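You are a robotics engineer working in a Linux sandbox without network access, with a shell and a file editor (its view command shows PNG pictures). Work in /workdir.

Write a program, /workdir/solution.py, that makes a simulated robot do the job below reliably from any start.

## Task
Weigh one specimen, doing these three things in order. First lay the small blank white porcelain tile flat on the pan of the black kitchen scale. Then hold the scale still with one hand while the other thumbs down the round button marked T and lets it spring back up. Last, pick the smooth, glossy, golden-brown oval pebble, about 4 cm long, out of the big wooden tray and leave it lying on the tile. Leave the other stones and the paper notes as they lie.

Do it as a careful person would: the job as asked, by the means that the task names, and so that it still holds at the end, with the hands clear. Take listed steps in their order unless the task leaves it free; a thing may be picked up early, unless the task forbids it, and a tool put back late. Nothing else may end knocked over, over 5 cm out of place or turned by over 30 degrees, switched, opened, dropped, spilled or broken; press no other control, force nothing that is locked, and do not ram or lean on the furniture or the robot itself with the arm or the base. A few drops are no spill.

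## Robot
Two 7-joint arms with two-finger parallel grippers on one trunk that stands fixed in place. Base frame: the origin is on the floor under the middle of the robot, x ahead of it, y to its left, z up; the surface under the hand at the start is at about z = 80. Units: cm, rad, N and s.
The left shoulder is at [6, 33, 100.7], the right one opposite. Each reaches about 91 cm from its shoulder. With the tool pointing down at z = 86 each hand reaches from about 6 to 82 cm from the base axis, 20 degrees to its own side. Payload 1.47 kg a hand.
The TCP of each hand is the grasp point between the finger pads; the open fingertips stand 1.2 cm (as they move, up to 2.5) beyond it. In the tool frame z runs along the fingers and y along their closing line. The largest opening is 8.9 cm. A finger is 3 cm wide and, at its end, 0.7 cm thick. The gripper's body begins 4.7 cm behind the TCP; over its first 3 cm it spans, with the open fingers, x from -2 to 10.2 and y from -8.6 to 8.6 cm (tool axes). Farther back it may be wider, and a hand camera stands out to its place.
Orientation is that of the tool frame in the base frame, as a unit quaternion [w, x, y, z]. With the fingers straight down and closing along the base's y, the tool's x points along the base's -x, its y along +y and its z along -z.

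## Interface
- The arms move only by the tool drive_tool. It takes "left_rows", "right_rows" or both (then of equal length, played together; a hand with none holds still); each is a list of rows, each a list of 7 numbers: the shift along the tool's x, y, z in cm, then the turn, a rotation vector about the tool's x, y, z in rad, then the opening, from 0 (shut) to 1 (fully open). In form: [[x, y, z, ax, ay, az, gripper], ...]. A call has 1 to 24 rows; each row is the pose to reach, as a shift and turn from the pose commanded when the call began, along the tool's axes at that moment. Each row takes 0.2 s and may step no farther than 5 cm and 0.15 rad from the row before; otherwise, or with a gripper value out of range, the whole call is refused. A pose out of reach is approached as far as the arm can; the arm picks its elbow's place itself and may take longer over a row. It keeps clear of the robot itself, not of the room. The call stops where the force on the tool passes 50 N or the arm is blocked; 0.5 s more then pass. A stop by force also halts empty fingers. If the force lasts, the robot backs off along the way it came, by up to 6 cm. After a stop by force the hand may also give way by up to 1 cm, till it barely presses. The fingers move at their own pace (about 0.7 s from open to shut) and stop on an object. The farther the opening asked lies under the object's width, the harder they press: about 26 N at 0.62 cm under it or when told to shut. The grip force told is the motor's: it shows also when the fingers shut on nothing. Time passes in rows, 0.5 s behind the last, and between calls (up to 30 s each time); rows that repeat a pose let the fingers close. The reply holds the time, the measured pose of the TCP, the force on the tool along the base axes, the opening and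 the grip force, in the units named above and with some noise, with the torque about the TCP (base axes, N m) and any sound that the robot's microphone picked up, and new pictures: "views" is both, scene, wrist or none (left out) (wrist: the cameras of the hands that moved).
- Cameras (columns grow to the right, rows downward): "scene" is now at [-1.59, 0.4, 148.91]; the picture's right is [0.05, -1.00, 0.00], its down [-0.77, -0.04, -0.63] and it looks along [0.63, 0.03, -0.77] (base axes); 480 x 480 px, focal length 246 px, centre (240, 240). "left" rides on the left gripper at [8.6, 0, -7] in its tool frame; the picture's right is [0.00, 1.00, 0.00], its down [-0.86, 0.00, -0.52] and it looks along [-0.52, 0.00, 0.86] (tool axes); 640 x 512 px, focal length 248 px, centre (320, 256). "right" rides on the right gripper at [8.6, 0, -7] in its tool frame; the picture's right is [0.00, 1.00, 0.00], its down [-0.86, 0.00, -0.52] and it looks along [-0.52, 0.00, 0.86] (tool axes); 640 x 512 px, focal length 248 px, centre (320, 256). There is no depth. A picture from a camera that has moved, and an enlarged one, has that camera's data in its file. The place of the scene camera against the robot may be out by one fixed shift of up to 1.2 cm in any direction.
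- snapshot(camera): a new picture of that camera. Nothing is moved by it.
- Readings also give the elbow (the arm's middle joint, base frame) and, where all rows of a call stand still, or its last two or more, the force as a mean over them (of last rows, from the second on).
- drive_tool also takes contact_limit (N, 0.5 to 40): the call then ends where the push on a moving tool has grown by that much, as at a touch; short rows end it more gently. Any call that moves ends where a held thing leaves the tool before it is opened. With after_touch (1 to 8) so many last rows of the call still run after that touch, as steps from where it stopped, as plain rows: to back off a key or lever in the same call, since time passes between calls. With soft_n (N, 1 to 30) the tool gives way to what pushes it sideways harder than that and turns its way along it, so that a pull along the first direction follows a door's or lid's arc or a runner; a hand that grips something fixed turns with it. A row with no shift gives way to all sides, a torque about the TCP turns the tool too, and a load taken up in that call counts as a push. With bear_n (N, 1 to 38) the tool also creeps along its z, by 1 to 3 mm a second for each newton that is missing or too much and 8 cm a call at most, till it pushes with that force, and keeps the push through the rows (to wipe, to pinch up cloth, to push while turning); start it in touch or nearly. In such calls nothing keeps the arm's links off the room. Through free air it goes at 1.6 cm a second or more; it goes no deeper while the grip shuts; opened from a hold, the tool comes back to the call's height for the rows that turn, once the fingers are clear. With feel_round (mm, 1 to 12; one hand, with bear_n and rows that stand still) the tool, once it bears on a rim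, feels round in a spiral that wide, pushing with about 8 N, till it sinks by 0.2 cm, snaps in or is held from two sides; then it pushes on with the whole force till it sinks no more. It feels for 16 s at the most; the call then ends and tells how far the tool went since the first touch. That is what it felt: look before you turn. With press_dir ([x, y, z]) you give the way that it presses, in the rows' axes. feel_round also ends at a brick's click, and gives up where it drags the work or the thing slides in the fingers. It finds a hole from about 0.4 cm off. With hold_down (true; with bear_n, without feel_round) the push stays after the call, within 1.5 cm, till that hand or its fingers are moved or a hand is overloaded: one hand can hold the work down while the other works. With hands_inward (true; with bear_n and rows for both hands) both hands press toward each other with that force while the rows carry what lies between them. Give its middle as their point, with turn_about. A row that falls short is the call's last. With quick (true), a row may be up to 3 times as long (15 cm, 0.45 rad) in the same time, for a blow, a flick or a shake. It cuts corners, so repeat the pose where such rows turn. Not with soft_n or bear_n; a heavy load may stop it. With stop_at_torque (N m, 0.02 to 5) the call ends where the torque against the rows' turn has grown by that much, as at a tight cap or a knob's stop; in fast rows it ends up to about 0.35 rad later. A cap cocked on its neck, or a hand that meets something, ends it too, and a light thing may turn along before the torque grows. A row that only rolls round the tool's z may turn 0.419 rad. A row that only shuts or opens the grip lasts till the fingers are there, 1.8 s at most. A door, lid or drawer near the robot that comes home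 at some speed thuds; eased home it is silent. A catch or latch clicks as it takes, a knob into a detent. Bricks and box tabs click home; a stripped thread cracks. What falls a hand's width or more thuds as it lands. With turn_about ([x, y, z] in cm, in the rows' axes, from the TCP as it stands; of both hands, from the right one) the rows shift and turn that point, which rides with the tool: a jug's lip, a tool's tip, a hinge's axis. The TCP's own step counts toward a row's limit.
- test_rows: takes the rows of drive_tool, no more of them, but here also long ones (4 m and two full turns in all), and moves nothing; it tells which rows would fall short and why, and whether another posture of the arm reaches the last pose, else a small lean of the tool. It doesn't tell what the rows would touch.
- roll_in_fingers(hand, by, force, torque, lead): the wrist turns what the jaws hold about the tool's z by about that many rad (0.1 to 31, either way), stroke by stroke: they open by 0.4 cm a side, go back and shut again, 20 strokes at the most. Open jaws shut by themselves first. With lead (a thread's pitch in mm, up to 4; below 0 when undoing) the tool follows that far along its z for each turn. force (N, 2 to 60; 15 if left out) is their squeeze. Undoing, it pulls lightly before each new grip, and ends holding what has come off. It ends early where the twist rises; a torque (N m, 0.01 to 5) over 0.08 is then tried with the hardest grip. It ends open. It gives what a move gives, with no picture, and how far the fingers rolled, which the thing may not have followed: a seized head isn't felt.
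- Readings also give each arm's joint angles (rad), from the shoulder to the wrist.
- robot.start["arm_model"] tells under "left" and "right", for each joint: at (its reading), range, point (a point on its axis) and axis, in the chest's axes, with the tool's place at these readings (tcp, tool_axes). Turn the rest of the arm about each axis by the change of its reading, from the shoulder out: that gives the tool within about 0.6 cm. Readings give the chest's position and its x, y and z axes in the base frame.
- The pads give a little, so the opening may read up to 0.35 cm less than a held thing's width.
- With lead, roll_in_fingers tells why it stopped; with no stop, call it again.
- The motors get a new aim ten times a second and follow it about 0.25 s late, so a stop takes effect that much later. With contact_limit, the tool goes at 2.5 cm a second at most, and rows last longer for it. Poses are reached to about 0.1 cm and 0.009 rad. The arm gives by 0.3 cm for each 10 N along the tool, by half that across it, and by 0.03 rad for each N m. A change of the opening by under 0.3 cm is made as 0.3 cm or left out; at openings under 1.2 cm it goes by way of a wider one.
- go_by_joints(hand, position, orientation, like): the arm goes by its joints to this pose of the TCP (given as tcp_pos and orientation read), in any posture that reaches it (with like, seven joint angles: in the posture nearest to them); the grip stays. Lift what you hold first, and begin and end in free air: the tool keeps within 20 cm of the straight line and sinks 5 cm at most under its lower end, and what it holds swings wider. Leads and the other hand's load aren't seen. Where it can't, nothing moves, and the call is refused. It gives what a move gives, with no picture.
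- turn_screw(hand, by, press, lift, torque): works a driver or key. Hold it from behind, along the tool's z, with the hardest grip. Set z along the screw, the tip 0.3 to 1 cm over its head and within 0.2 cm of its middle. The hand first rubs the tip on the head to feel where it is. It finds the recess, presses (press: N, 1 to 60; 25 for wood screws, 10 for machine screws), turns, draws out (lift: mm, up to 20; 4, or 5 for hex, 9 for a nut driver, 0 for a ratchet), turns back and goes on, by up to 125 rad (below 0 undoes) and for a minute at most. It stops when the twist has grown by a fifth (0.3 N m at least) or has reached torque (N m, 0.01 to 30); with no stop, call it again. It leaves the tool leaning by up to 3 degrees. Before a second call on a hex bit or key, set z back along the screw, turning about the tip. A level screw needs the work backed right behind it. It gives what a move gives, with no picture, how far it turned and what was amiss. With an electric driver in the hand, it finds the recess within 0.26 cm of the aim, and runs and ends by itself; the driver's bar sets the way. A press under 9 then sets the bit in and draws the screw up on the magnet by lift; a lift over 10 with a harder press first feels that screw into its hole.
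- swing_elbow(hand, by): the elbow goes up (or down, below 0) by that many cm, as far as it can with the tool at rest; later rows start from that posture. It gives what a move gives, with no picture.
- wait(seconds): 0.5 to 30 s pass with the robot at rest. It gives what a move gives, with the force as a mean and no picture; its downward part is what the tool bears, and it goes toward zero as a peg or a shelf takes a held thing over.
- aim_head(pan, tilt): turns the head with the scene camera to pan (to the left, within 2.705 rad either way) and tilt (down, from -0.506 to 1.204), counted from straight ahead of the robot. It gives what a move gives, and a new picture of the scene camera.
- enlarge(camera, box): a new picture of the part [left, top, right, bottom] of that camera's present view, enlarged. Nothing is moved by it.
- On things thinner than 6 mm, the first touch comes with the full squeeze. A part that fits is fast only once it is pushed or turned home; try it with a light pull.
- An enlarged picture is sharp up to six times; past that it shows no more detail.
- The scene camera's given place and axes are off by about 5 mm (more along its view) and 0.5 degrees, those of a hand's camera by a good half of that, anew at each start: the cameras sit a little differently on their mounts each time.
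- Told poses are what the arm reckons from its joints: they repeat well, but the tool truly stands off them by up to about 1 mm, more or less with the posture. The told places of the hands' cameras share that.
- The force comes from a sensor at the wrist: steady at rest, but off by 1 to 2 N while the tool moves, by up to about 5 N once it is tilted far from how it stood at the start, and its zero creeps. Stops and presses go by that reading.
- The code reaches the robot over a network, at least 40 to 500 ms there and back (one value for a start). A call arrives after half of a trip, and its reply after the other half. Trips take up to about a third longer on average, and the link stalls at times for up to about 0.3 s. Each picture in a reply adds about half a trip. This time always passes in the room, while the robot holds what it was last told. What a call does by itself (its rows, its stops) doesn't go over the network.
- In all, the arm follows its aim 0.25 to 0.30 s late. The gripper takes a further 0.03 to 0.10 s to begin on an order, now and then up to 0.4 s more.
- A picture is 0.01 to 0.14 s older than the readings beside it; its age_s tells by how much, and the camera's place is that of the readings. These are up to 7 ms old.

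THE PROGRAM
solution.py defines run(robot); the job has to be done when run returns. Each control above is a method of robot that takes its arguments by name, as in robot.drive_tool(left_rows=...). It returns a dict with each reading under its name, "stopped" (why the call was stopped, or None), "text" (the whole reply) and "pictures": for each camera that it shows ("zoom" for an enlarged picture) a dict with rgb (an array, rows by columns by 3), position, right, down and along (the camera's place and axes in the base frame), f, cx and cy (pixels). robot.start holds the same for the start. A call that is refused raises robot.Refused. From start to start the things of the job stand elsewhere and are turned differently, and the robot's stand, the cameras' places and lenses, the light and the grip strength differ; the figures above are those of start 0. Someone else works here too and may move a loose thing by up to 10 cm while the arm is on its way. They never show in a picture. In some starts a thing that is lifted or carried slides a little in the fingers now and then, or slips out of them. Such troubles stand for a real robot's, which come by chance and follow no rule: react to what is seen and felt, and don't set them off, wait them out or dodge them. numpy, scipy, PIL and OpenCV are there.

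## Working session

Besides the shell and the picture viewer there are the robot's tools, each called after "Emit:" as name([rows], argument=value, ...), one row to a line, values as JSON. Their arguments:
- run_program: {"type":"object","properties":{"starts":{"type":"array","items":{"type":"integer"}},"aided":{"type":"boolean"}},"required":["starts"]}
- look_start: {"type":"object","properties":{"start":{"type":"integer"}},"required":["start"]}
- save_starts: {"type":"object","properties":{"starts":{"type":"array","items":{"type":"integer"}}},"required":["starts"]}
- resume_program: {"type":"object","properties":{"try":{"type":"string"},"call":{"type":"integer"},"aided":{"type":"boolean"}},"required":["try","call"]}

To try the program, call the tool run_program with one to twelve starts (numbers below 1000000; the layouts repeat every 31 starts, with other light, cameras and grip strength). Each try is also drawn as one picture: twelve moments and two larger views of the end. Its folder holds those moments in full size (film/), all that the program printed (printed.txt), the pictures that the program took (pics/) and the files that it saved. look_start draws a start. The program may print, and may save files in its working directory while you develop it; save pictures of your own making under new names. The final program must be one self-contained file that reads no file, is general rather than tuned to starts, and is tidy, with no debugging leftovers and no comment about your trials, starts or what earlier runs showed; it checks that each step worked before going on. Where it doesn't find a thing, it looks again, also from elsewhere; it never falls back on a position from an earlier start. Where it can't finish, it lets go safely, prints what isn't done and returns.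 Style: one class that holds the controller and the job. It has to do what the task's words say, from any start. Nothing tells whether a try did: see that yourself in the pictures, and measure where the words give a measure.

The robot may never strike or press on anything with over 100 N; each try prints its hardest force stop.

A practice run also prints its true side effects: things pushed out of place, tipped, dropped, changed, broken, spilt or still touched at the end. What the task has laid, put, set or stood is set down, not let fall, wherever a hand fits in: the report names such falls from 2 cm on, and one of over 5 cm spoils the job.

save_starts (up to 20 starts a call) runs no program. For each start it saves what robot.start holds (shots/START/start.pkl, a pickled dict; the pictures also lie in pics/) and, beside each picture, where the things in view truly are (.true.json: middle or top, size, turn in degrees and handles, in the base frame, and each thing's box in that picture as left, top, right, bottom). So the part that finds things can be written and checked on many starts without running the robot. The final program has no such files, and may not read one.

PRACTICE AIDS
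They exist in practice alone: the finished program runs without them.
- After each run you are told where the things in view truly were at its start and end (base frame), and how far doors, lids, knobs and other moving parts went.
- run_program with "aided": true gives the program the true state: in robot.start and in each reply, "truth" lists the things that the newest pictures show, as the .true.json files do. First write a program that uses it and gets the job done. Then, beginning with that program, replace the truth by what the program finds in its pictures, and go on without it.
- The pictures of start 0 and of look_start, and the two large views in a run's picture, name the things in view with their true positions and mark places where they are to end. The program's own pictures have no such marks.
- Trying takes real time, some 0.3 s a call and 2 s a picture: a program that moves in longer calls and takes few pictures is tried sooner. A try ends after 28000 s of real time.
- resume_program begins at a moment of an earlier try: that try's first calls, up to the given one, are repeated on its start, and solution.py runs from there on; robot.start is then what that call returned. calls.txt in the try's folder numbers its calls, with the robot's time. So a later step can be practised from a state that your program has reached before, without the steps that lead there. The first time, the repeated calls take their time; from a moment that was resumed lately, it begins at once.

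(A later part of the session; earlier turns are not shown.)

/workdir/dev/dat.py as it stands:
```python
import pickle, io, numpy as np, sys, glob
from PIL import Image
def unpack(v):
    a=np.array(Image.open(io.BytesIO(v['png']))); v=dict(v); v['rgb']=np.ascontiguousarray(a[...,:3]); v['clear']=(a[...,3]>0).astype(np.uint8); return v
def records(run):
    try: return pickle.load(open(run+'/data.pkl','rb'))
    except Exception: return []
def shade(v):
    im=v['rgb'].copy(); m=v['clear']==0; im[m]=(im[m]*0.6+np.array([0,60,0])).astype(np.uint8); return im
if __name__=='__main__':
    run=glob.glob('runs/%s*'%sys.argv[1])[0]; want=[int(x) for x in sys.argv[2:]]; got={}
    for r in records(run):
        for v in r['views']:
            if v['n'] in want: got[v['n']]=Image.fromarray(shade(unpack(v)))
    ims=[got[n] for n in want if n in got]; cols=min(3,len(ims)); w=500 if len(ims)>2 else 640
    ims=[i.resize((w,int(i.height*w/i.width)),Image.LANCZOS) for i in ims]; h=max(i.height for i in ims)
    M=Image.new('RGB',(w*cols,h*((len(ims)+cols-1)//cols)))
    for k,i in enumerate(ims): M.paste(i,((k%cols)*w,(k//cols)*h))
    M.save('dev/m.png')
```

```bash
cd /workdir && ls runs/ && ls runs/007_start1 && cut -c1-230 runs/007_start1/log.txt | sed -e 's/ q \[[^]]*\]//' 
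```

```text
002_start0
003_start0
004_start0
005_start0
006_start0
007_start1
007_start5
007_start7
calls.txt
data.pkl
film
film.png
log.txt
pics
printed.txt
solution.py
   . drive l 4.3 [36.94, 30.95, 106.51] F [-0.3, 0.0, 0.2] w 8.87 
   . drive l 8.1 [38.0, 44.96, 102.93] F [-0.4, -0.3, 0.3] w 8.87 
   . drive r 11.9 [40.57, -34.98, 103.88] F [-0.1, -0.1, -0.1] w 8.87 
   . drive r 15.7 [38.02, -45.02, 102.98] F [-0.1, 0.2, 0.0] w 8.87 
   . aim_h r 16.8 [38.02, -45.02, 102.98] F [0.0, 0.0, 0.0] w 8.87 
SEE scale [('scene', 3), ('scene', 4), ('scene', 5)] got [ 42.25 -22.    81.8    1.68] err [ 0.55 -0.8  -0.    0.02] scores [2.13, 2.45] tilt 0
>> inspect 16.8
   . drive r 20.8 [38.68, -22.9, 100.33] F [-0.1, -0.2, 0.1] w 8.87 
SEE scale [('right', 6)] got [ 41.88 -21.25  81.8    1.69] err [ 0.17 -0.05 -0.    0.69] scores [2.44, 2.66] tilt 0
SEE tile [('right', 6)] got None err None scores [1.0, 0.99, 0.94, 0.98] tilt 0
>> lay_tile 20.8
   . drive r 24.0 [38.09, -45.08, 103.07] F [0.0, 0.0, -0.1] w 8.87 
SEE tile [('scene', 7), ('scene', 8), ('scene', 9)] got [48.75 32.25 80.3   3.03] err [ 0.35 -1.05  0.    0.5 ] scores [1.71, 1.79, 1.82, 1.9] tilt 0
>> plan_transfer 24.0
<< plan_transfer ('left', array([48.75, 32.25, 82.38,  6.17,  0.  ,  0.  ]), np.float64(5.0), array([ 40.09, -21.46,  84.05,   5.24,   0.  ,   0.  ]))
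   . drive l 26.9 [48.79, 32.23, 93.38] F [-0.4, -0.3, 0.4] w 7.01 
SEE tile [('left', 10)] got [48.25 33.33 80.3   3.03] err [-0.15  0.03  0.    0.5 ] scores [1.82, 1.94, 1.61, 1.63] tilt 0
>> plan_transfer 26.9
<< plan_transfer ('left', array([48.25, 33.33, 82.38,  6.17,  0.  ,  0.  ]), np.float64(5.0), array([ 40.09, -21.46,  84.05,   5.24,   0.  ,   0.  ]))
   . drive l 28.9 [48.24, 33.41, 86.95] F [0.0, 0.0, 0.3] w 7.01 
SEE tile [('left', 11)] got [48.25 33.33 80.3   3.03] err [-0.15  0.03  0.    0.5 ] scores [1.87, 1.94, 1.45, 1.46] tilt 0
>> plan_transfer 28.9
<< plan_transfer ('left', array([48.25, 33.33, 82.38,  6.17,  0.  ,  0.  ]), np.float64(5.0), array([ 40.09, -21.46,  84.05,   5.24,   0.  ,   0.  ]))
>> close_on 28.9
   . drive l 33.1 [48.32, 33.29, 82.39] F [-0.2, -0.3, -0.1] w 7.01 
   . drive l 34.9 [48.29, 33.29, 82.37] F [-0.3, -0.5, 0.1] w 4.99 
<< close_on True
>> set_down 34.9
   . drive l 37.2 [45.29, 14.04, 85.88] F [-0.4, -0.4, -0.1] w 0.0 ['stopped in row 9 (left hand): the held thing left the tool; the commanded pose is now the measured one']
<< set_down False
>> put_down_anywhere 37.2
   . drive l 39.0 [45.27, 14.03, 85.88] F [-0.4, -0.2, 0.3] w 4.0 
   . drive l 40.8 [45.27, 14.08, 91.87] F [-0.2, 0.1, 0.0] w 4.0 
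>> inspect 40.8
   . drive l 43.7 [37.98, 45.03, 103.02] F [0.1, -0.3, 0.0] w 4.0 
   . drive r 45.9 [38.24, -22.21, 100.36] F [0.0, -0.1, 0.0] w 8.87 
SEE scale [('right', 12)] got [ 41.88 -21.25  81.8    1.69] err [ 0.17 -0.05 -0.    0.69] scores [2.52, 2.66] tilt 0
SEE tile [('right', 12)] got [ 35.38 -29.33  80.3    0.26] err [-10.92 -49.13   0.    38.  ] scores [1.18, 1.18, 1.04, 1.04] tilt 0
>> lay_tile 45.9
   . drive r 49.2 [38.04, -45.08, 102.96] F [0.0, -0.2, 0.1] w 8.87 
SEE tile [('scene', 13), ('scene', 14), ('scene', 15)] got [46.67 18.83 80.3   2.75] err [ 0.37 -0.97  0.    0.5 ] scores [1.7, 1.8, 1.84, 1.92] tilt 0
>> plan_transfer 49.2
<< plan_transfer ('left', array([46.67, 18.83, 82.38,  5.89,  0.  ,  0.  ]), np.float64(5.0), array([ 40.09, -21.46,  84.05,   5.24,   0.  ,   0.  ]))
   . drive l 52.7 [46.59, 18.71, 93.42] F [-0.4, 0.2, 0.3] w 7.01 
SEE tile [('left', 16)] got [46.17 19.83 80.3   2.73] err [-0.13  0.03  0.   -0.5 ] scores [1.81, 1.95, 1.62, 1.64] tilt 0
>> plan_transfer 52.7
<< plan_transfer ('left', array([46.17, 19.83, 82.38,  5.87,  0.  ,  0.  ]), np.float64(5.0), array([ 40.09, -21.46,  84.05,   5.24,   0.  ,   0.  ]))
   . drive l 54.8 [46.1, 19.93, 86.91] F [-0.3, -0.1, 0.0] w 7.01 
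SEE tile [('left', 17)] got [46.17 19.83 80.3   2.73] err [-0.13  0.03  0.   -0.5 ] scores [1.86, 1.94, 1.46, 1.47] tilt 0
>> plan_transfer 54.8
<< plan_transfer ('left', array([46.17, 19.83, 82.38,  5.87,  0.  ,  0.  ]), np.float64(5.0), array([ 40.09, -21.46,  84.05,   5.24,   0.  ,   0.  ]))
>> close_on 54.8
   . drive l 58.8 [46.21, 19.83, 82.37] F [-0.4, -0.2, 0.0] w 7.01 
   . drive l 60.6 [46.22, 19.83, 82.39] F [-0.4, -0.1, 0.4] w 4.99 
<< close_on True
>> set_down 60.6
   . drive l 62.3 [44.67, 9.3, 85.91] F [-0.3, 0.7, 0.2] w 0.0 ['stopped in row 6 (left hand): the held thing left the tool; the commanded pose is now the measured one']
<< set_down False
>> put_down_anywhere 62.3
   . drive l 64.2 [44.67, 9.28, 85.93] F [-0.3, 0.3, 0.1] w 4.0 
   . drive l 66.0 [44.63, 9.26, 91.9] F [0.2, -0.1, -0.2] w 4.0 
>> inspect 66.0
   . drive l 69.1 [38.03, 45.03, 103.16] F [-0.1, -0.3, 0.2] w 4.0 
   . drive r 71.3 [38.26, -22.2, 100.4] F [-0.1, -0.4, 0.2] w 8.87 
SEE scale [('right', 18)] got [ 41.88 -21.25  81.8    1.69] err [ 0.17 -0.05 -0.    0.69] scores [2.53, 2.68] tilt 0
SEE tile [('right', 18)] got [ 35.29 -29.25  80.3    0.26] err [-10.31 -43.35   0.    45.  ] scores [1.26, 1.25, 1.12, 1.12] tilt 0
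>> lay_tile 71.3
   . drive r 74.6 [38.01, -45.1, 103.01] F [0.0, -0.2, 0.2] w 8.87 
SEE tile [('scene', 19), ('scene', 20), ('scene', 21)] got [46.08 13.17 80.3   2.62] err [ 0.48 -0.93  0.    0.  ] scores [1.71, 1.79, 1.8, 1.9] tilt 0
>> plan_transfer 74.6
<< plan_transfer ('left', array([46.08, 13.17, 82.38,  5.76,  0.  ,  0.  ]), np.float64(5.0), array([ 40.09, -21.46,  84.05,   5.24,   0.  ,   0.  ]))
   . drive l 78.3 [46.0, 13.19, 93.28] F [0.0, 0.0, -0.2] w 7.01 
SEE tile [('left', 22)] got [45.5  14.08 80.3   2.62] err [-0.1  -0.02  0.    0.  ] scores [1.85, 1.94, 1.62, 1.65] tilt 0
>> plan_transfer 78.3
<< plan_transfer ('left', array([45.5 , 14.08, 82.38,  5.76,  0.  ,  0.  ]), np.float64(5.0), array([ 40.09, -21.46,  84.05,   5.24,   0.  ,   0.  ]))
   . drive l 80.4 [45.54, 14.05, 86.88] F [-0.2, -0.3, -0.1] w 7.01 
SEE tile [('left', 23)] got [45.5  14.17 80.3   2.62] err [-0.1   0.07  0.    0.  ] scores [1.86, 1.93, 1.46, 1.47] tilt 0
>> plan_transfer 80.4
<< plan_transfer ('left', array([45.5 , 14.17, 82.38,  5.76,  0.  ,  0.  ]), np.float64(5.0), array([ 40.09, -21.46,  84.05,   5.24,   0.  ,   0.  ]))
>> close_on 80.4
   . drive l 84.4 [45.49, 14.15, 82.35] F [0.1, 0.4, 0.1] w 7.01 
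   . drive l 86.0 [45.49, 14.16, 82.36] F [0.1, 0.2, 0.3] w 4.99 
<< close_on True
>> set_down 86.0
   . drive l 90.0 [39.92, -21.48, 87.01] F [-0.2, 0.1, -0.3] w 4.99 
SEE scale [('left', 26), ('scene', 25)] got [ 41.62 -21.5   81.8    1.7 ] err [-0.08 -0.3  -0.    1.36] scores [2.37, 2.46] tilt 0
   . drive l 92.5 [39.93, -21.7, 85.26] F [-0.1, 0.0, -0.2] w 4.99 
   . drive l 95.3 [39.8, -21.76, 84.17] F [-0.1, 0.1, 0.4] w 4.99 ["stopped in row 11 (left hand): the force on the tool changed by as much as was asked; the commanded pose now 
<< set_down True
   . drive l 96.9 [39.81, -21.76, 84.17] F [-0.1, 0.2, 0.0] w 6.48 
   . drive l 98.7 [39.81, -21.7, 90.17] F [-0.3, -0.1, 0.0] w 6.48 
>> inspect 98.7
   . drive l 100.6 [39.8, -18.3, 100.49] F [-0.2, 0.0, -0.3] w 8.87 
SEE scale [('left', 27)] got [ 41.5  -21.25  81.8    1.68] err [-0.2  -0.05 -0.    0.02] scores [2.52, 2.73] tilt 0
SEE tile [('left', 27)] got [ 39.67 -21.92  82.1    2.09] err [-0.23 -0.02  0.    0.  ] scores [1.65, 1.67, 1.8, 1.95] tilt 0
>> tare 100.6
>> plan_tare 100.6
<< plan_tare ('right', array([6.39, 0.  , 0.5 ]), array([1.68, 0.  , 0.  ]))
   . drive l 106.3 [38.1, 45.08, 103.0] F [-0.2, 0.4, -0.1] w 8.87 
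   . drive r 108.8 [51.41, -29.67, 89.53] F [-0.2, -0.2, 0.5] w 0.0 
SEE scale [('right', 28)] got [ 41.88 -21.38  81.8    1.7 ] err [ 0.17 -0.18 -0.    1.36] scores [1.72, 1.84] tilt 0
>> hold_scale 108.8
   . drive r 111.3 [51.59, -26.78, 85.3] F [-0.1, 0.0, 0.6] w 0.0 
   . drive r 113.8 [51.61, -26.75, 84.06] F [0.0, 0.1, 0.8] w 0.0 ["stopped in row 10 (right hand): the force on the tool changed by as much as was asked; the commanded pose no
   . drive r 115.2 [51.62, -26.74, 84.04] F [-4.2, 0.3, 10.4] w 0.0 
<< hold_scale True
   . drive l 119.6 [49.68, -14.75, 90.61] F [-0.1, 0.0, -0.1] w 0.0 
SEE scale [('left', 29)] got None err None scores [0.94, 1.05] tilt 0
CHEAT scale
>> press_button 119.6
   . drive l 122.1 [49.65, -14.69, 85.51] F [-0.1, 0.2, 0.1] w 0.0 
   . drive l 125.3 [49.68, -14.74, 84.39] F [-0.2, 0.5, 2.5] w 0.0 ['heard: click', "stopped in row 13 (left hand): the force on the tool changed by as much as was asked; the comm
   . drive l 127.1 [49.66, -14.7, 86.43] F [-0.1, 0.3, -0.4] w 0.0 
<< press_button True
   . drive l 128.8 [49.65, -14.69, 90.43] F [0.1, 0.2, 0.0] w 0.0 
   . drive r 130.4 [51.87, -28.69, 87.19] F [-0.1, 0.1, 0.5] w 0.0 
<< tare True
>> inspect 130.4
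   . drive l 134.8 [37.79, 45.06, 102.8] F [-0.1, 0.1, -0.2] w 0.0 
   . drive r 137.2 [37.99, -22.19, 100.34] F [-0.1, -0.4, 0.3] w 8.87 
SEE scale [('right', 30)] got [ 41.95 -21.2   81.8    1.69] err [ 0.25  0.   -0.    0.69] scores [2.47, 2.69] tilt 0
SEE tile [('right', 30)] got [ 40.03 -21.78  82.1    2.09] err [0.13 0.12 0.   0.  ] scores [1.61, 1.63, 1.83, 1.94] tilt 0
SEE zero True
SEE pebble [('right', 30)] got None err None scores [] tilt 0
>> lay_pebble 137.2
   . drive r 140.6 [37.9, -44.99, 102.99] F [-0.1, -0.3, 0.5] w 8.87 
SEE pebble [('scene', 31), ('scene', 32), ('scene', 33), ('scene', 34)] got None err None scores [] tilt 0
CHEAT pebble
   . drive l 145.1 [70.1, 4.38, 94.72] F [-0.2, -0.1, 0.0] w 8.87 
SEE pebble [('left', 35)] got None err None scores [] tilt 0
CHEAT pebble
crowding [0.   0.   0.04 0.03 0.01 0.02 0.02 0.   0.   0.   0.   0.  ]
>> plan_transfer 145.1
<< plan_transfer ('left', array([72.41,  3.1 , 83.87,  0.  ,  0.3 ,  0.  ]), np.float64(3.8), array([ 40.1 , -21.85,  85.46,   5.5 ,   0.3 ,   0.  ]))
   . drive l 147.6 [70.79, 3.18, 89.15] F [-0.4, -0.4, 0.5] w 5.36 
SEE pebble [('left', 36)] got None err None scores [] tilt 0
CHEAT pebble
   . drive l 149.1 [72.42, 3.16, 87.33] F [-0.5, -0.2, 0.1] w 5.36 
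>> close_on 149.1
   . drive l 152.2 [72.44, 3.14, 83.91] F [-0.6, -0.3, 0.4] w 5.36 
   . drive l 154.0 [72.44, 3.14, 83.94] F [-0.5, -0.4, 0.6] w 3.72 
<< close_on True
>> set_down 154.0
   . drive l 158.4 [39.5, -21.34, 88.15] F [-0.5, -0.2, -0.7] w 3.6 
SEE scale [('left', 37), ('scene', 39)] got [ 41.58 -21.32  81.8    1.68] err [-0.12 -0.12 -0.    0.02] scores [2.47, 2.58] tilt 0
SEE tile [('left', 37), ('scene', 39)] got [ 39.95 -21.95  82.1    2.06] err [ 0.05 -0.05  0.   -2.  ] scores [1.26, 1.27, 1.43, 1.46] tilt 0
   . drive l 161.2 [40.04, -22.07, 86.66] F [-0.1, -0.4, -0.5] w 3.6 
   . drive l 164.2 [40.02, -22.05, 85.47] F [0.0, -0.3, 0.5] w 3.6 ["stopped in row 12 (left hand): the force on the tool changed by as much as was asked; the commanded pose now
<< set_down True
   . drive l 165.8 [40.03, -22.05, 85.47] F [-0.1, -0.4, 0.3] w 5.05 
   . drive l 167.6 [39.94, -22.07, 91.47] F [-0.5, -0.4, -0.3] w 5.05 
>> inspect 167.6
   . drive l 169.5 [38.92, -18.58, 100.42] F [0.0, 0.1, -0.3] w 8.83 
SEE scale [('left', 40)] got [ 41.58 -21.32  81.8    1.68] err [-0.12 -0.12 -0.    0.02] scores [2.56, 2.65] tilt 0
SEE tile [('left', 40)] got [ 33.91 -27.74  82.1    0.02] err [-5.99 -5.84  0.   61.  ] scores [1.4, 1.41, 1.3, 1.32] tilt 0
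CHEAT tile
SEE pebble [('left', 40)] got None err None scores [] tilt 0
CHEAT pebble
   . drive l 174.8 [38.19, 45.05, 103.22] F [0.0, -0.2, -0.1] w 8.83 
```

```bash
cd /workdir && for s in 5 7; do echo ==== $s; cut -c1-260 runs/007_start$s/log.txt | sed -e 's/ q \[[^]]*\]//' | grep -v "plan_transfer [0-9]" | grep -E "SEE|CHEAT|stopped|heard|<<|>> (lay|tare)" | cut -c1-200; done; cat runs/007_start1/printed.txt | head -30
```

```text
==== 5
SEE scale [('scene', 3), ('scene', 4), ('scene', 5)] got [ 46.38 -31.62  81.8    4.74] err [ 1.08 -0.12 -0.    0.35] scores [2.76, 2.72] tilt 0
SEE scale [('right', 6)] got [ 45.38 -31.5   81.8    4.72] err [ 0.08  0.   -0.   -0.3 ] scores [2.15, 2.34] tilt 0
SEE tile [('right', 6)] got [ 30.46 -25.75  82.1    1.57] err [-16.04 -51.45   1.8   79.  ] scores [0.8, 0.83, 1.17, 1.18] tilt 0
>> lay_tile 32.0
SEE tile [('scene', 7), ('scene', 8), ('scene', 9)] got [47.42 25.92 80.3   0.2 ] err [0.92 0.22 0.   0.5 ] scores [1.76, 1.84, 1.8, 1.9] tilt 0
<< plan_transfer ('right', array([47.57, 25.95, 82.72,  0.2 ,  0.3 ,  0.  ]), np.float64(5.0), array([ 47.31, -31.62,  84.4 ,   5.5 ,   0.3 ,   0.  ]))
SEE tile [('right', 10)] got [46.5  25.75 80.3   0.2 ] err [0.   0.05 0.   0.5 ] scores [1.76, 1.95, 1.64, 1.67] tilt 0
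<< plan_transfer ('right', array([46.59, 25.77, 82.58,  0.2 ,  0.15,  0.  ]), np.float64(5.0), array([ 47.25, -31.56,  84.25,   5.5 ,   0.15,   0.  ]))
SEE tile [('right', 11)] got [46.42 25.75 80.3   0.2 ] err [-0.08  0.05  0.    0.5 ] scores [1.81, 1.95, 1.52, 1.53] tilt 0
<< plan_transfer ('right', array([46.51, 25.77, 82.58,  0.2 ,  0.15,  0.  ]), np.float64(5.0), array([ 47.25, -31.56,  84.25,   5.5 ,   0.15,   0.  ]))
<< close_on True
SEE scale [('right', 14), ('scene', 13)] got [ 46.38 -31.62  81.8    4.74] err [ 1.08 -0.12 -0.    0.35] scores [2.29, 2.23] tilt 0
CHEAT scale
   . drive r 60.8 [47.28, -31.56, 84.63] F [-0.5, -0.1, 0.4] w 5.0 ["stopped in row 8 (right hand): the force on the tool changed by as much as was asked; the commanded pose now lies on the row's line
<< set_down True
SEE scale [('right', 15)] got [ 45.42 -31.5   81.8    4.72] err [ 0.12  0.   -0.   -0.32] scores [2.38, 2.53] tilt 0
SEE tile [('right', 15)] got [ 47.26 -31.5   82.1    2.36] err [0.06 0.   0.   0.  ] scores [1.66, 1.69, 1.81, 1.96] tilt 0
>> tare 65.8
<< plan_tare ('left', array([ 5.9,  0. , -0.5]), array([4.72, 0.  , 0.  ]))
SEE scale [('left', 16)] got None err None scores [0.75, 0.78] tilt 0
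CHEAT scale
   . drive l 78.7 [36.39, -25.18, 84.16] F [0.0, -0.4, 0.2] w 0.0 ["stopped in row 9 (left hand): the force on the tool changed by as much as was asked; the commanded pose now lies on the row's line, 
<< hold_scale True
SEE scale [('right', 17)] got [ 45.3  -31.75  81.8    4.74] err [ 0.   -0.25 -0.    0.35] scores [1.62, 1.65] tilt 0
   . drive r 89.0 [36.85, -37.59, 84.36] F [-0.2, -0.9, 2.2] w 0.0 ['heard: click', "stopped in row 13 (right hand): the force on the tool changed by as much as was asked; the commanded pose now lies 
<< press_button True
<< tare True
SEE scale [('right', 18)] got [ 45.42 -31.62  81.8    4.71] err [ 0.12 -0.12 -0.   -0.97] scores [2.54, 2.58] tilt 0
SEE tile [('right', 18)] got [ 47.26 -31.54  82.1    2.36] err [ 0.06 -0.04  0.    0.  ] scores [1.66, 1.69, 1.83, 1.95] tilt 0
SEE zero True
SEE pebble [('right', 18)] got None err None scores [] tilt 0
>> lay_pebble 101.3
SEE pebble [('scene', 19), ('scene', 20), ('scene', 21), ('scene', 22)] got None err None scores [] tilt 0
CHEAT pebble
SEE pebble [('left', 23)] got None err None scores [] tilt 0
CHEAT pebble
<< plan_transfer ('left', array([77.04,  3.1 , 83.94,  0.  ,  0.45,  0.  ]), np.float64(3.8), array([ 47.06, -31.35,  85.53,   5.5 ,   0.45,   0.  ]))
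SEE pebble [('left', 24)] got None err None scores [] tilt 0
CHEAT pebble
<< close_on True
SEE scale [('left', 25), ('scene', 27)] got [ 46.42 -31.62  81.8    4.74] err [ 1.12 -0.12 -0.    0.35] scores [2.19, 2.22] tilt 0
CHEAT scale
SEE tile [('left', 25), ('scene', 27)] got [ 47.76 -31.88  82.1    2.16] err [  0.56  -0.38   0.   -11.5 ] scores [1.13, 1.17, 1.17, 1.22] tilt 0
CHEAT tile
   . drive l 129.2 [46.95, -31.35, 85.47] F [-0.1, -0.3, 0.5] w 3.59 ["stopped in row 13 (left hand): the force on the tool changed by as much as was asked; the commanded pose now lies on the row's li
<< set_down True
SEE scale [('right', 28)] got [ 45.42 -31.5   81.8    4.72] err [ 0.12  0.   -0.   -0.3 ] scores [2.09, 2.25] tilt 0
SEE tile [('right', 28)] got [ 47.26 -31.5   82.1    2.36] err [0.06 0.1  0.   0.  ] scores [1.06, 1.07, 1.29, 1.41] tilt 0
SEE pebble [('right', 28)] got None err None scores [] tilt 0
CHEAT pebble
==== 7
SEE scale [('scene', 3), ('scene', 4), ('scene', 5)] got [33.75 -6.38 81.8   2.89] err [-0.75 -1.28 -0.    0.36] scores [2.68, 2.83] tilt 0
SEE scale [('right', 6)] got [34.5  -5.   81.8   2.89] err [ 0.    0.1  -0.    0.36] scores [2.56, 2.66] tilt 0
SEE tile [('right', 6)] got [ 24.83 -20.58  80.3    1.57] err [ -5.27 -47.68   0.    81.  ] scores [1.06, 1.17, 1.15, 1.22] tilt 0
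>> lay_tile 34.1
SEE tile [('scene', 7), ('scene', 8), ('scene', 9)] got [29.58 25.42 80.3   0.15] err [-0.52 -1.68  0.   -0.5 ] scores [1.82, 1.94, 1.8, 1.87] tilt 0
<< plan_transfer ('right', array([29.58, 25.42, 82.38,  0.15,  0.  ,  0.  ]), np.float64(5.0), array([34.05, -6.74, 84.05,  0.  ,  0.  ,  0.  ]))
SEE tile [('right', 10)] got [30.17 27.17 80.3   0.15] err [ 0.07  0.07  0.   -0.5 ] scores [1.83, 1.95, 1.6, 1.62] tilt 0
<< plan_transfer ('right', array([30.17, 27.17, 82.38,  0.15,  0.  ,  0.  ]), np.float64(5.0), array([34.05, -6.74, 84.05,  6.02,  0.  ,  0.  ]))
SEE tile [('right', 11)] got [30.17 27.17 80.3   0.17] err [0.07 0.07 0.   0.5 ] scores [1.87, 1.95, 1.45, 1.48] tilt 0
<< plan_transfer ('right', array([30.17, 27.17, 82.38,  0.17,  0.  ,  0.  ]), np.float64(5.0), array([34.05, -6.74, 84.05,  6.02,  0.  ,  0.  ]))
<< close_on True
   . drive r 54.5 [31.93, 11.31, 85.94] F [-0.3, 0.2, 0.1] w 0.0 ['stopped in row 8 (right hand): the held thing left the tool; the commanded pose is now the measured one']
<< set_down False
SEE scale [('right', 12)] got [34.62 -5.   81.8   2.89] err [ 0.12  0.1  -0.    0.36] scores [2.53, 2.65] tilt 0
SEE tile [('right', 12)] got [ 25.96 -20.58  82.1    1.57] err [ -5.24 -35.98   1.8   86.  ] scores [1.16, 1.16, 1.12, 1.29] tilt 0
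>> lay_tile 60.3
SEE tile [('scene', 13), ('scene', 14), ('scene', 15)] got [30.58 14.   80.3   0.07] err [-0.62 -1.4   0.    0.  ] scores [1.8, 1.92, 1.79, 1.85] tilt 0
<< plan_transfer ('right', array([30.58, 14.  , 82.38,  0.07,  0.  ,  0.  ]), np.float64(5.0), array([34.17, -6.74, 84.05,  0.  ,  0.  ,  0.  ]))
SEE tile [('right', 16)] got [31.25 15.5  80.3   0.08] err [0.05 0.1  0.   0.5 ] scores [1.8, 1.94, 1.6, 1.63] tilt 0
<< plan_transfer ('right', array([31.25, 15.5 , 82.38,  0.08,  0.  ,  0.  ]), np.float64(5.0), array([34.17, -6.74, 84.05,  6.02,  0.  ,  0.  ]))
SEE tile [('right', 17)] got [31.25 15.5  80.3   0.08] err [0.05 0.1  0.   0.5 ] scores [1.81, 1.92, 1.44, 1.45] tilt 0
<< plan_transfer ('right', array([31.25, 15.5 , 82.38,  0.08,  0.  ,  0.  ]), np.float64(5.0), array([34.17, -6.74, 84.05,  6.02,  0.  ,  0.  ]))
<< close_on True
   . drive r 81.0 [33.79, -4.78, 86.37] F [0.1, 0.2, 0.2] w 0.0 ['stopped in row 9 (right hand): the held thing left the tool; the commanded pose is now the measured one']
<< set_down False
SEE scale [('right', 18)] got [34.62 -5.   81.8   2.89] err [ 0.12  0.1  -0.    0.36] scores [2.24, 2.36] tilt 0
SEE tile [('right', 18)] got [33.12  0.33 82.1   3.03] err [0.12 0.13 0.   0.5 ] scores [1.59, 1.6, 1.7, 1.79] tilt 0
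>> lay_tile 86.5
<< plan_transfer ('right', array([33.12,  0.33, 84.18,  6.17,  0.  ,  0.  ]), np.float64(5.0), array([34.17, -6.74, 84.05,  6.02,  0.  ,  0.  ]))
SEE tile [('right', 19)] got [33.12  0.25 82.1   3.03] err [0.12 0.05 0.   0.5 ] scores [1.56, 1.57, 1.78, 1.83] tilt 0
<< plan_transfer ('right', array([33.12,  0.25, 84.18,  6.17,  0.  ,  0.  ]), np.float64(5.0), array([34.17, -6.74, 84.05,  6.02,  0.  ,  0.  ]))
SEE tile [('right', 20)] got [33.04  0.33 82.1   3.03] err [0.04 0.13 0.   0.5 ] scores [1.31, 1.33, 1.71, 1.8] tilt 0
<< plan_transfer ('right', array([33.04,  0.33, 84.18,  6.17,  0.  ,  0.  ]), np.float64(5.0), array([34.17, -6.74, 84.05,  6.02,  0.  ,  0.  ]))
<< close_on True
   . drive r 99.0 [34.13, -6.7, 87.06] F [0.2, 0.3, -0.3] w 1.44 ['stopped in row 6 (right hand): the held thing left the tool; the commanded pose is now the measured one']
<< set_down False
SEE scale [('right', 21)] got [34.62 -5.   81.8   2.89] err [ 0.12  0.1  -0.    0.36] scores [2.48, 2.61] tilt 0
SEE tile [('right', 21)] got [33.96 -6.17 82.1   2.86] err [0.16 0.13 0.   0.  ] scores [1.72, 1.71, 1.82, 1.94] tilt 0
>> tare 104.5
<< plan_tare ('right', array([6.03, 0.  , 0.  ]), array([4.85, 0.  , 0.5 ]))
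SEE scale [('right', 22)] got None err None scores [1.14, 1.14] tilt 0
CHEAT scale
   . drive r 113.1 [42.63, 2.02, 84.21] F [-0.1, -0.1, 0.9] w 0.0 ["stopped in row 8 (right hand): the force on the tool changed by as much as was asked; the commanded pose now lies on the row's line,
<< hold_scale True
SEE scale [('left', 23)] got [34.5  -4.97 81.8   2.89] err [ 0.    0.12 -0.    0.34] scores [1.76, 1.87] tilt 0
   . drive l 125.1 [30.78, 4.67, 84.2] F [0.9, 0.2, 2.1] w 0.0 ['heard: click', "stopped in row 13 (left hand): the force on the tool changed by as much as was asked; the commanded pose now lies on th
<< press_button True
<< tare True
SEE scale [('left', 24)] got [34.5  -4.97 81.8   2.9 ] err [ 0.    0.12 -0.    1.03] scores [2.54, 2.69] tilt 0
SEE tile [('left', 24)] got [33.83 -6.14 82.1   2.86] err [0.03 0.16 0.   0.  ] scores [1.71, 1.73, 1.81, 1.93] tilt 0
SEE zero True
SEE pebble [('left', 24)] got None err None scores [] tilt 0
>> lay_pebble 136.5
SEE pebble [('scene', 25), ('scene', 26), ('scene', 27), ('scene', 28)] got None err None scores [] tilt 0
CHEAT pebble
SEE pebble [('left', 29)] got None err None scores [] tilt 0
CHEAT pebble
<< plan_transfer ('left', array([67.3 , 13.1 , 83.53,  0.  ,  0.  ,  0.  ]), np.float64(3.8), array([33.83, -6.14, 85.13,  5.5 ,  0.  ,  0.  ]))
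SEE pebble [('left', 30)] got None err None scores [] tilt 0
CHEAT pebble
<< close_on True
SEE scale [('left', 31), ('scene', 33)] got [34.38 -5.1  81.8   2.89] err [-0.12  0.   -0.    0.36] scores [2.1, 2.21] tilt 0
SEE tile [('left', 31), ('scene', 33)] got [33.67 -6.22 82.1   2.89] err [-0.13  0.08  0.    1.5 ] scores [1.21, 1.28, 1.39, 1.49] tilt 0
   . drive l 164.3 [33.7, -6.28, 85.21] F [0.3, 0.3, -0.1] w 3.71 ["stopped in row 11 (left hand): the force on the tool changed by as much as was asked; the commanded pose now lies on the row's line,
<< set_down True
SEE scale [('left', 34)] got [34.38 -4.97 81.8   2.89] err [-0.12  0.12 -0.    0.36] scores [2.46, 2.62] tilt 0
SEE tile [('left', 34)] got [33.71 -6.14 82.1   2.86] err [-0.09  0.16  0.    0.  ] scores [1.12, 1.13, 1.19, 1.36] tilt 0
SEE pebble [('left', 34)] got None err None scores [] tilt 0
CHEAT pebble
Done: the pebble lies on the tile, on the tared scale.
```

View /workdir/runs/007_start1/film.png

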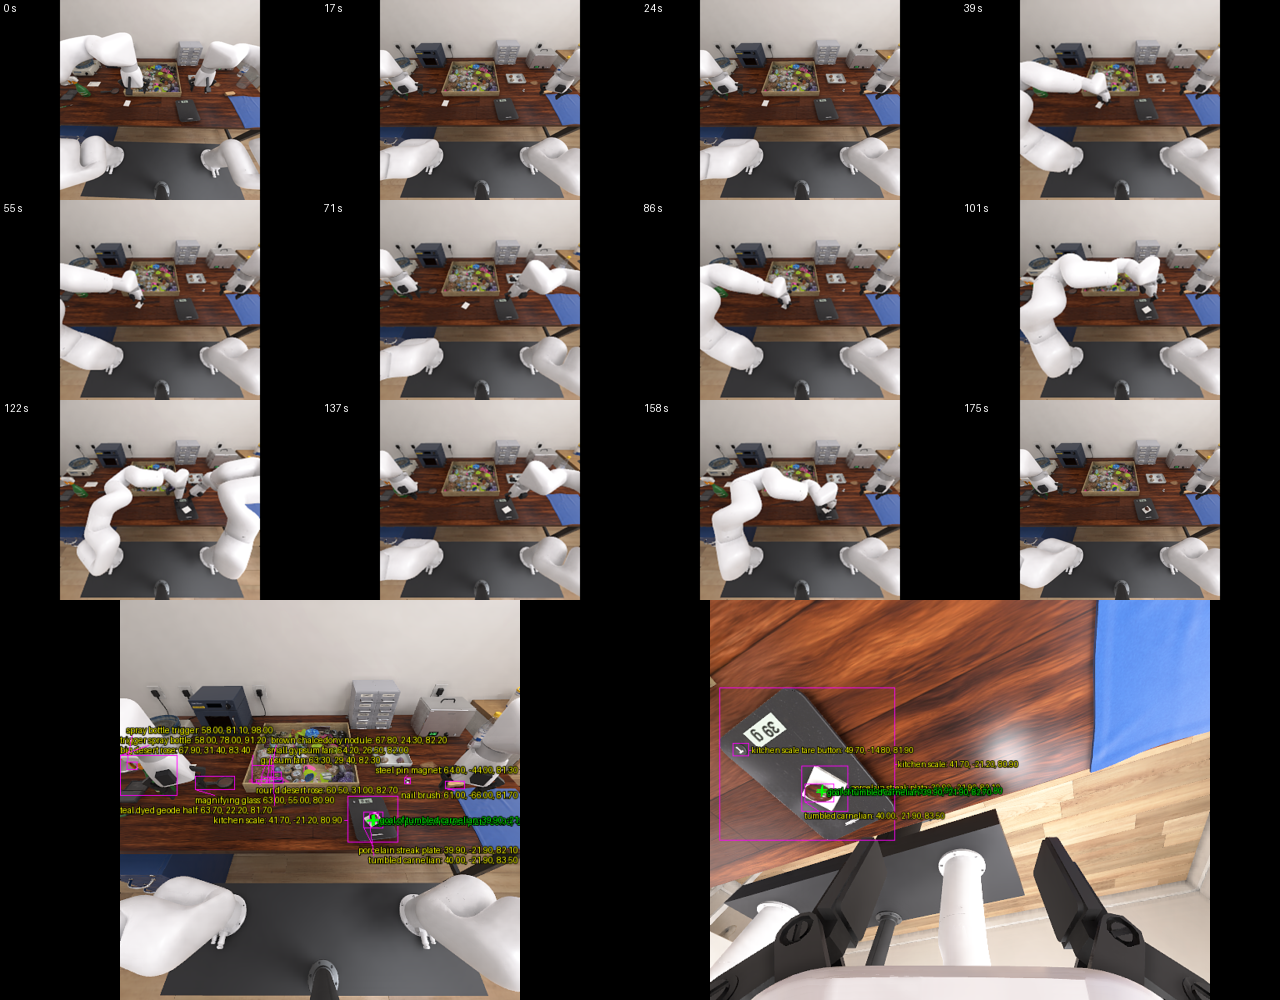

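```bash
cd /workdir && cat > dev/t6.py <<'E'
import sys; sys.path.insert(0,'dev')
from dat import *
from PIL import Image, ImageDraw
def sheet(items, cols=3, w=430):
    ims=[]
    for run,n in items:
        rd=glob.glob('runs/%s'%run)[0]
        for r in records(rd):
            vs=[v for v in r['views'] if v['n']==n]
            if vs:
                im=Image.fromarray(shade(unpack(vs[0]))); im=im.resize((w,int(im.height*w/im.width)),Image.LANCZOS)
                ImageDraw.Draw(im).text((3,3),f'{run} {n}',fill=(0,255,255)); ims.append(im); break
    h=max(i.height for i in ims); M=Image.new('RGB',(w*cols,h*((len(ims)+cols-1)//cols)))
    for k,i in enumerate(ims): M.paste(i,((k%cols)*w,(k//cols)*h))
    M.save('dev/m.png')
if __name__=='__main__':
    sheet([(a.split(':')[0],int(a.split(':')[1])) for a in sys.argv[1:]])
E
python3 dev/t6.py 007_start1:40 007_start1:29 007_start5:16 007_start5:14 007_start7:6 007_start7:22 007_start1:35 007_start5:24 007_start7:31
```

```text
(no output)
```

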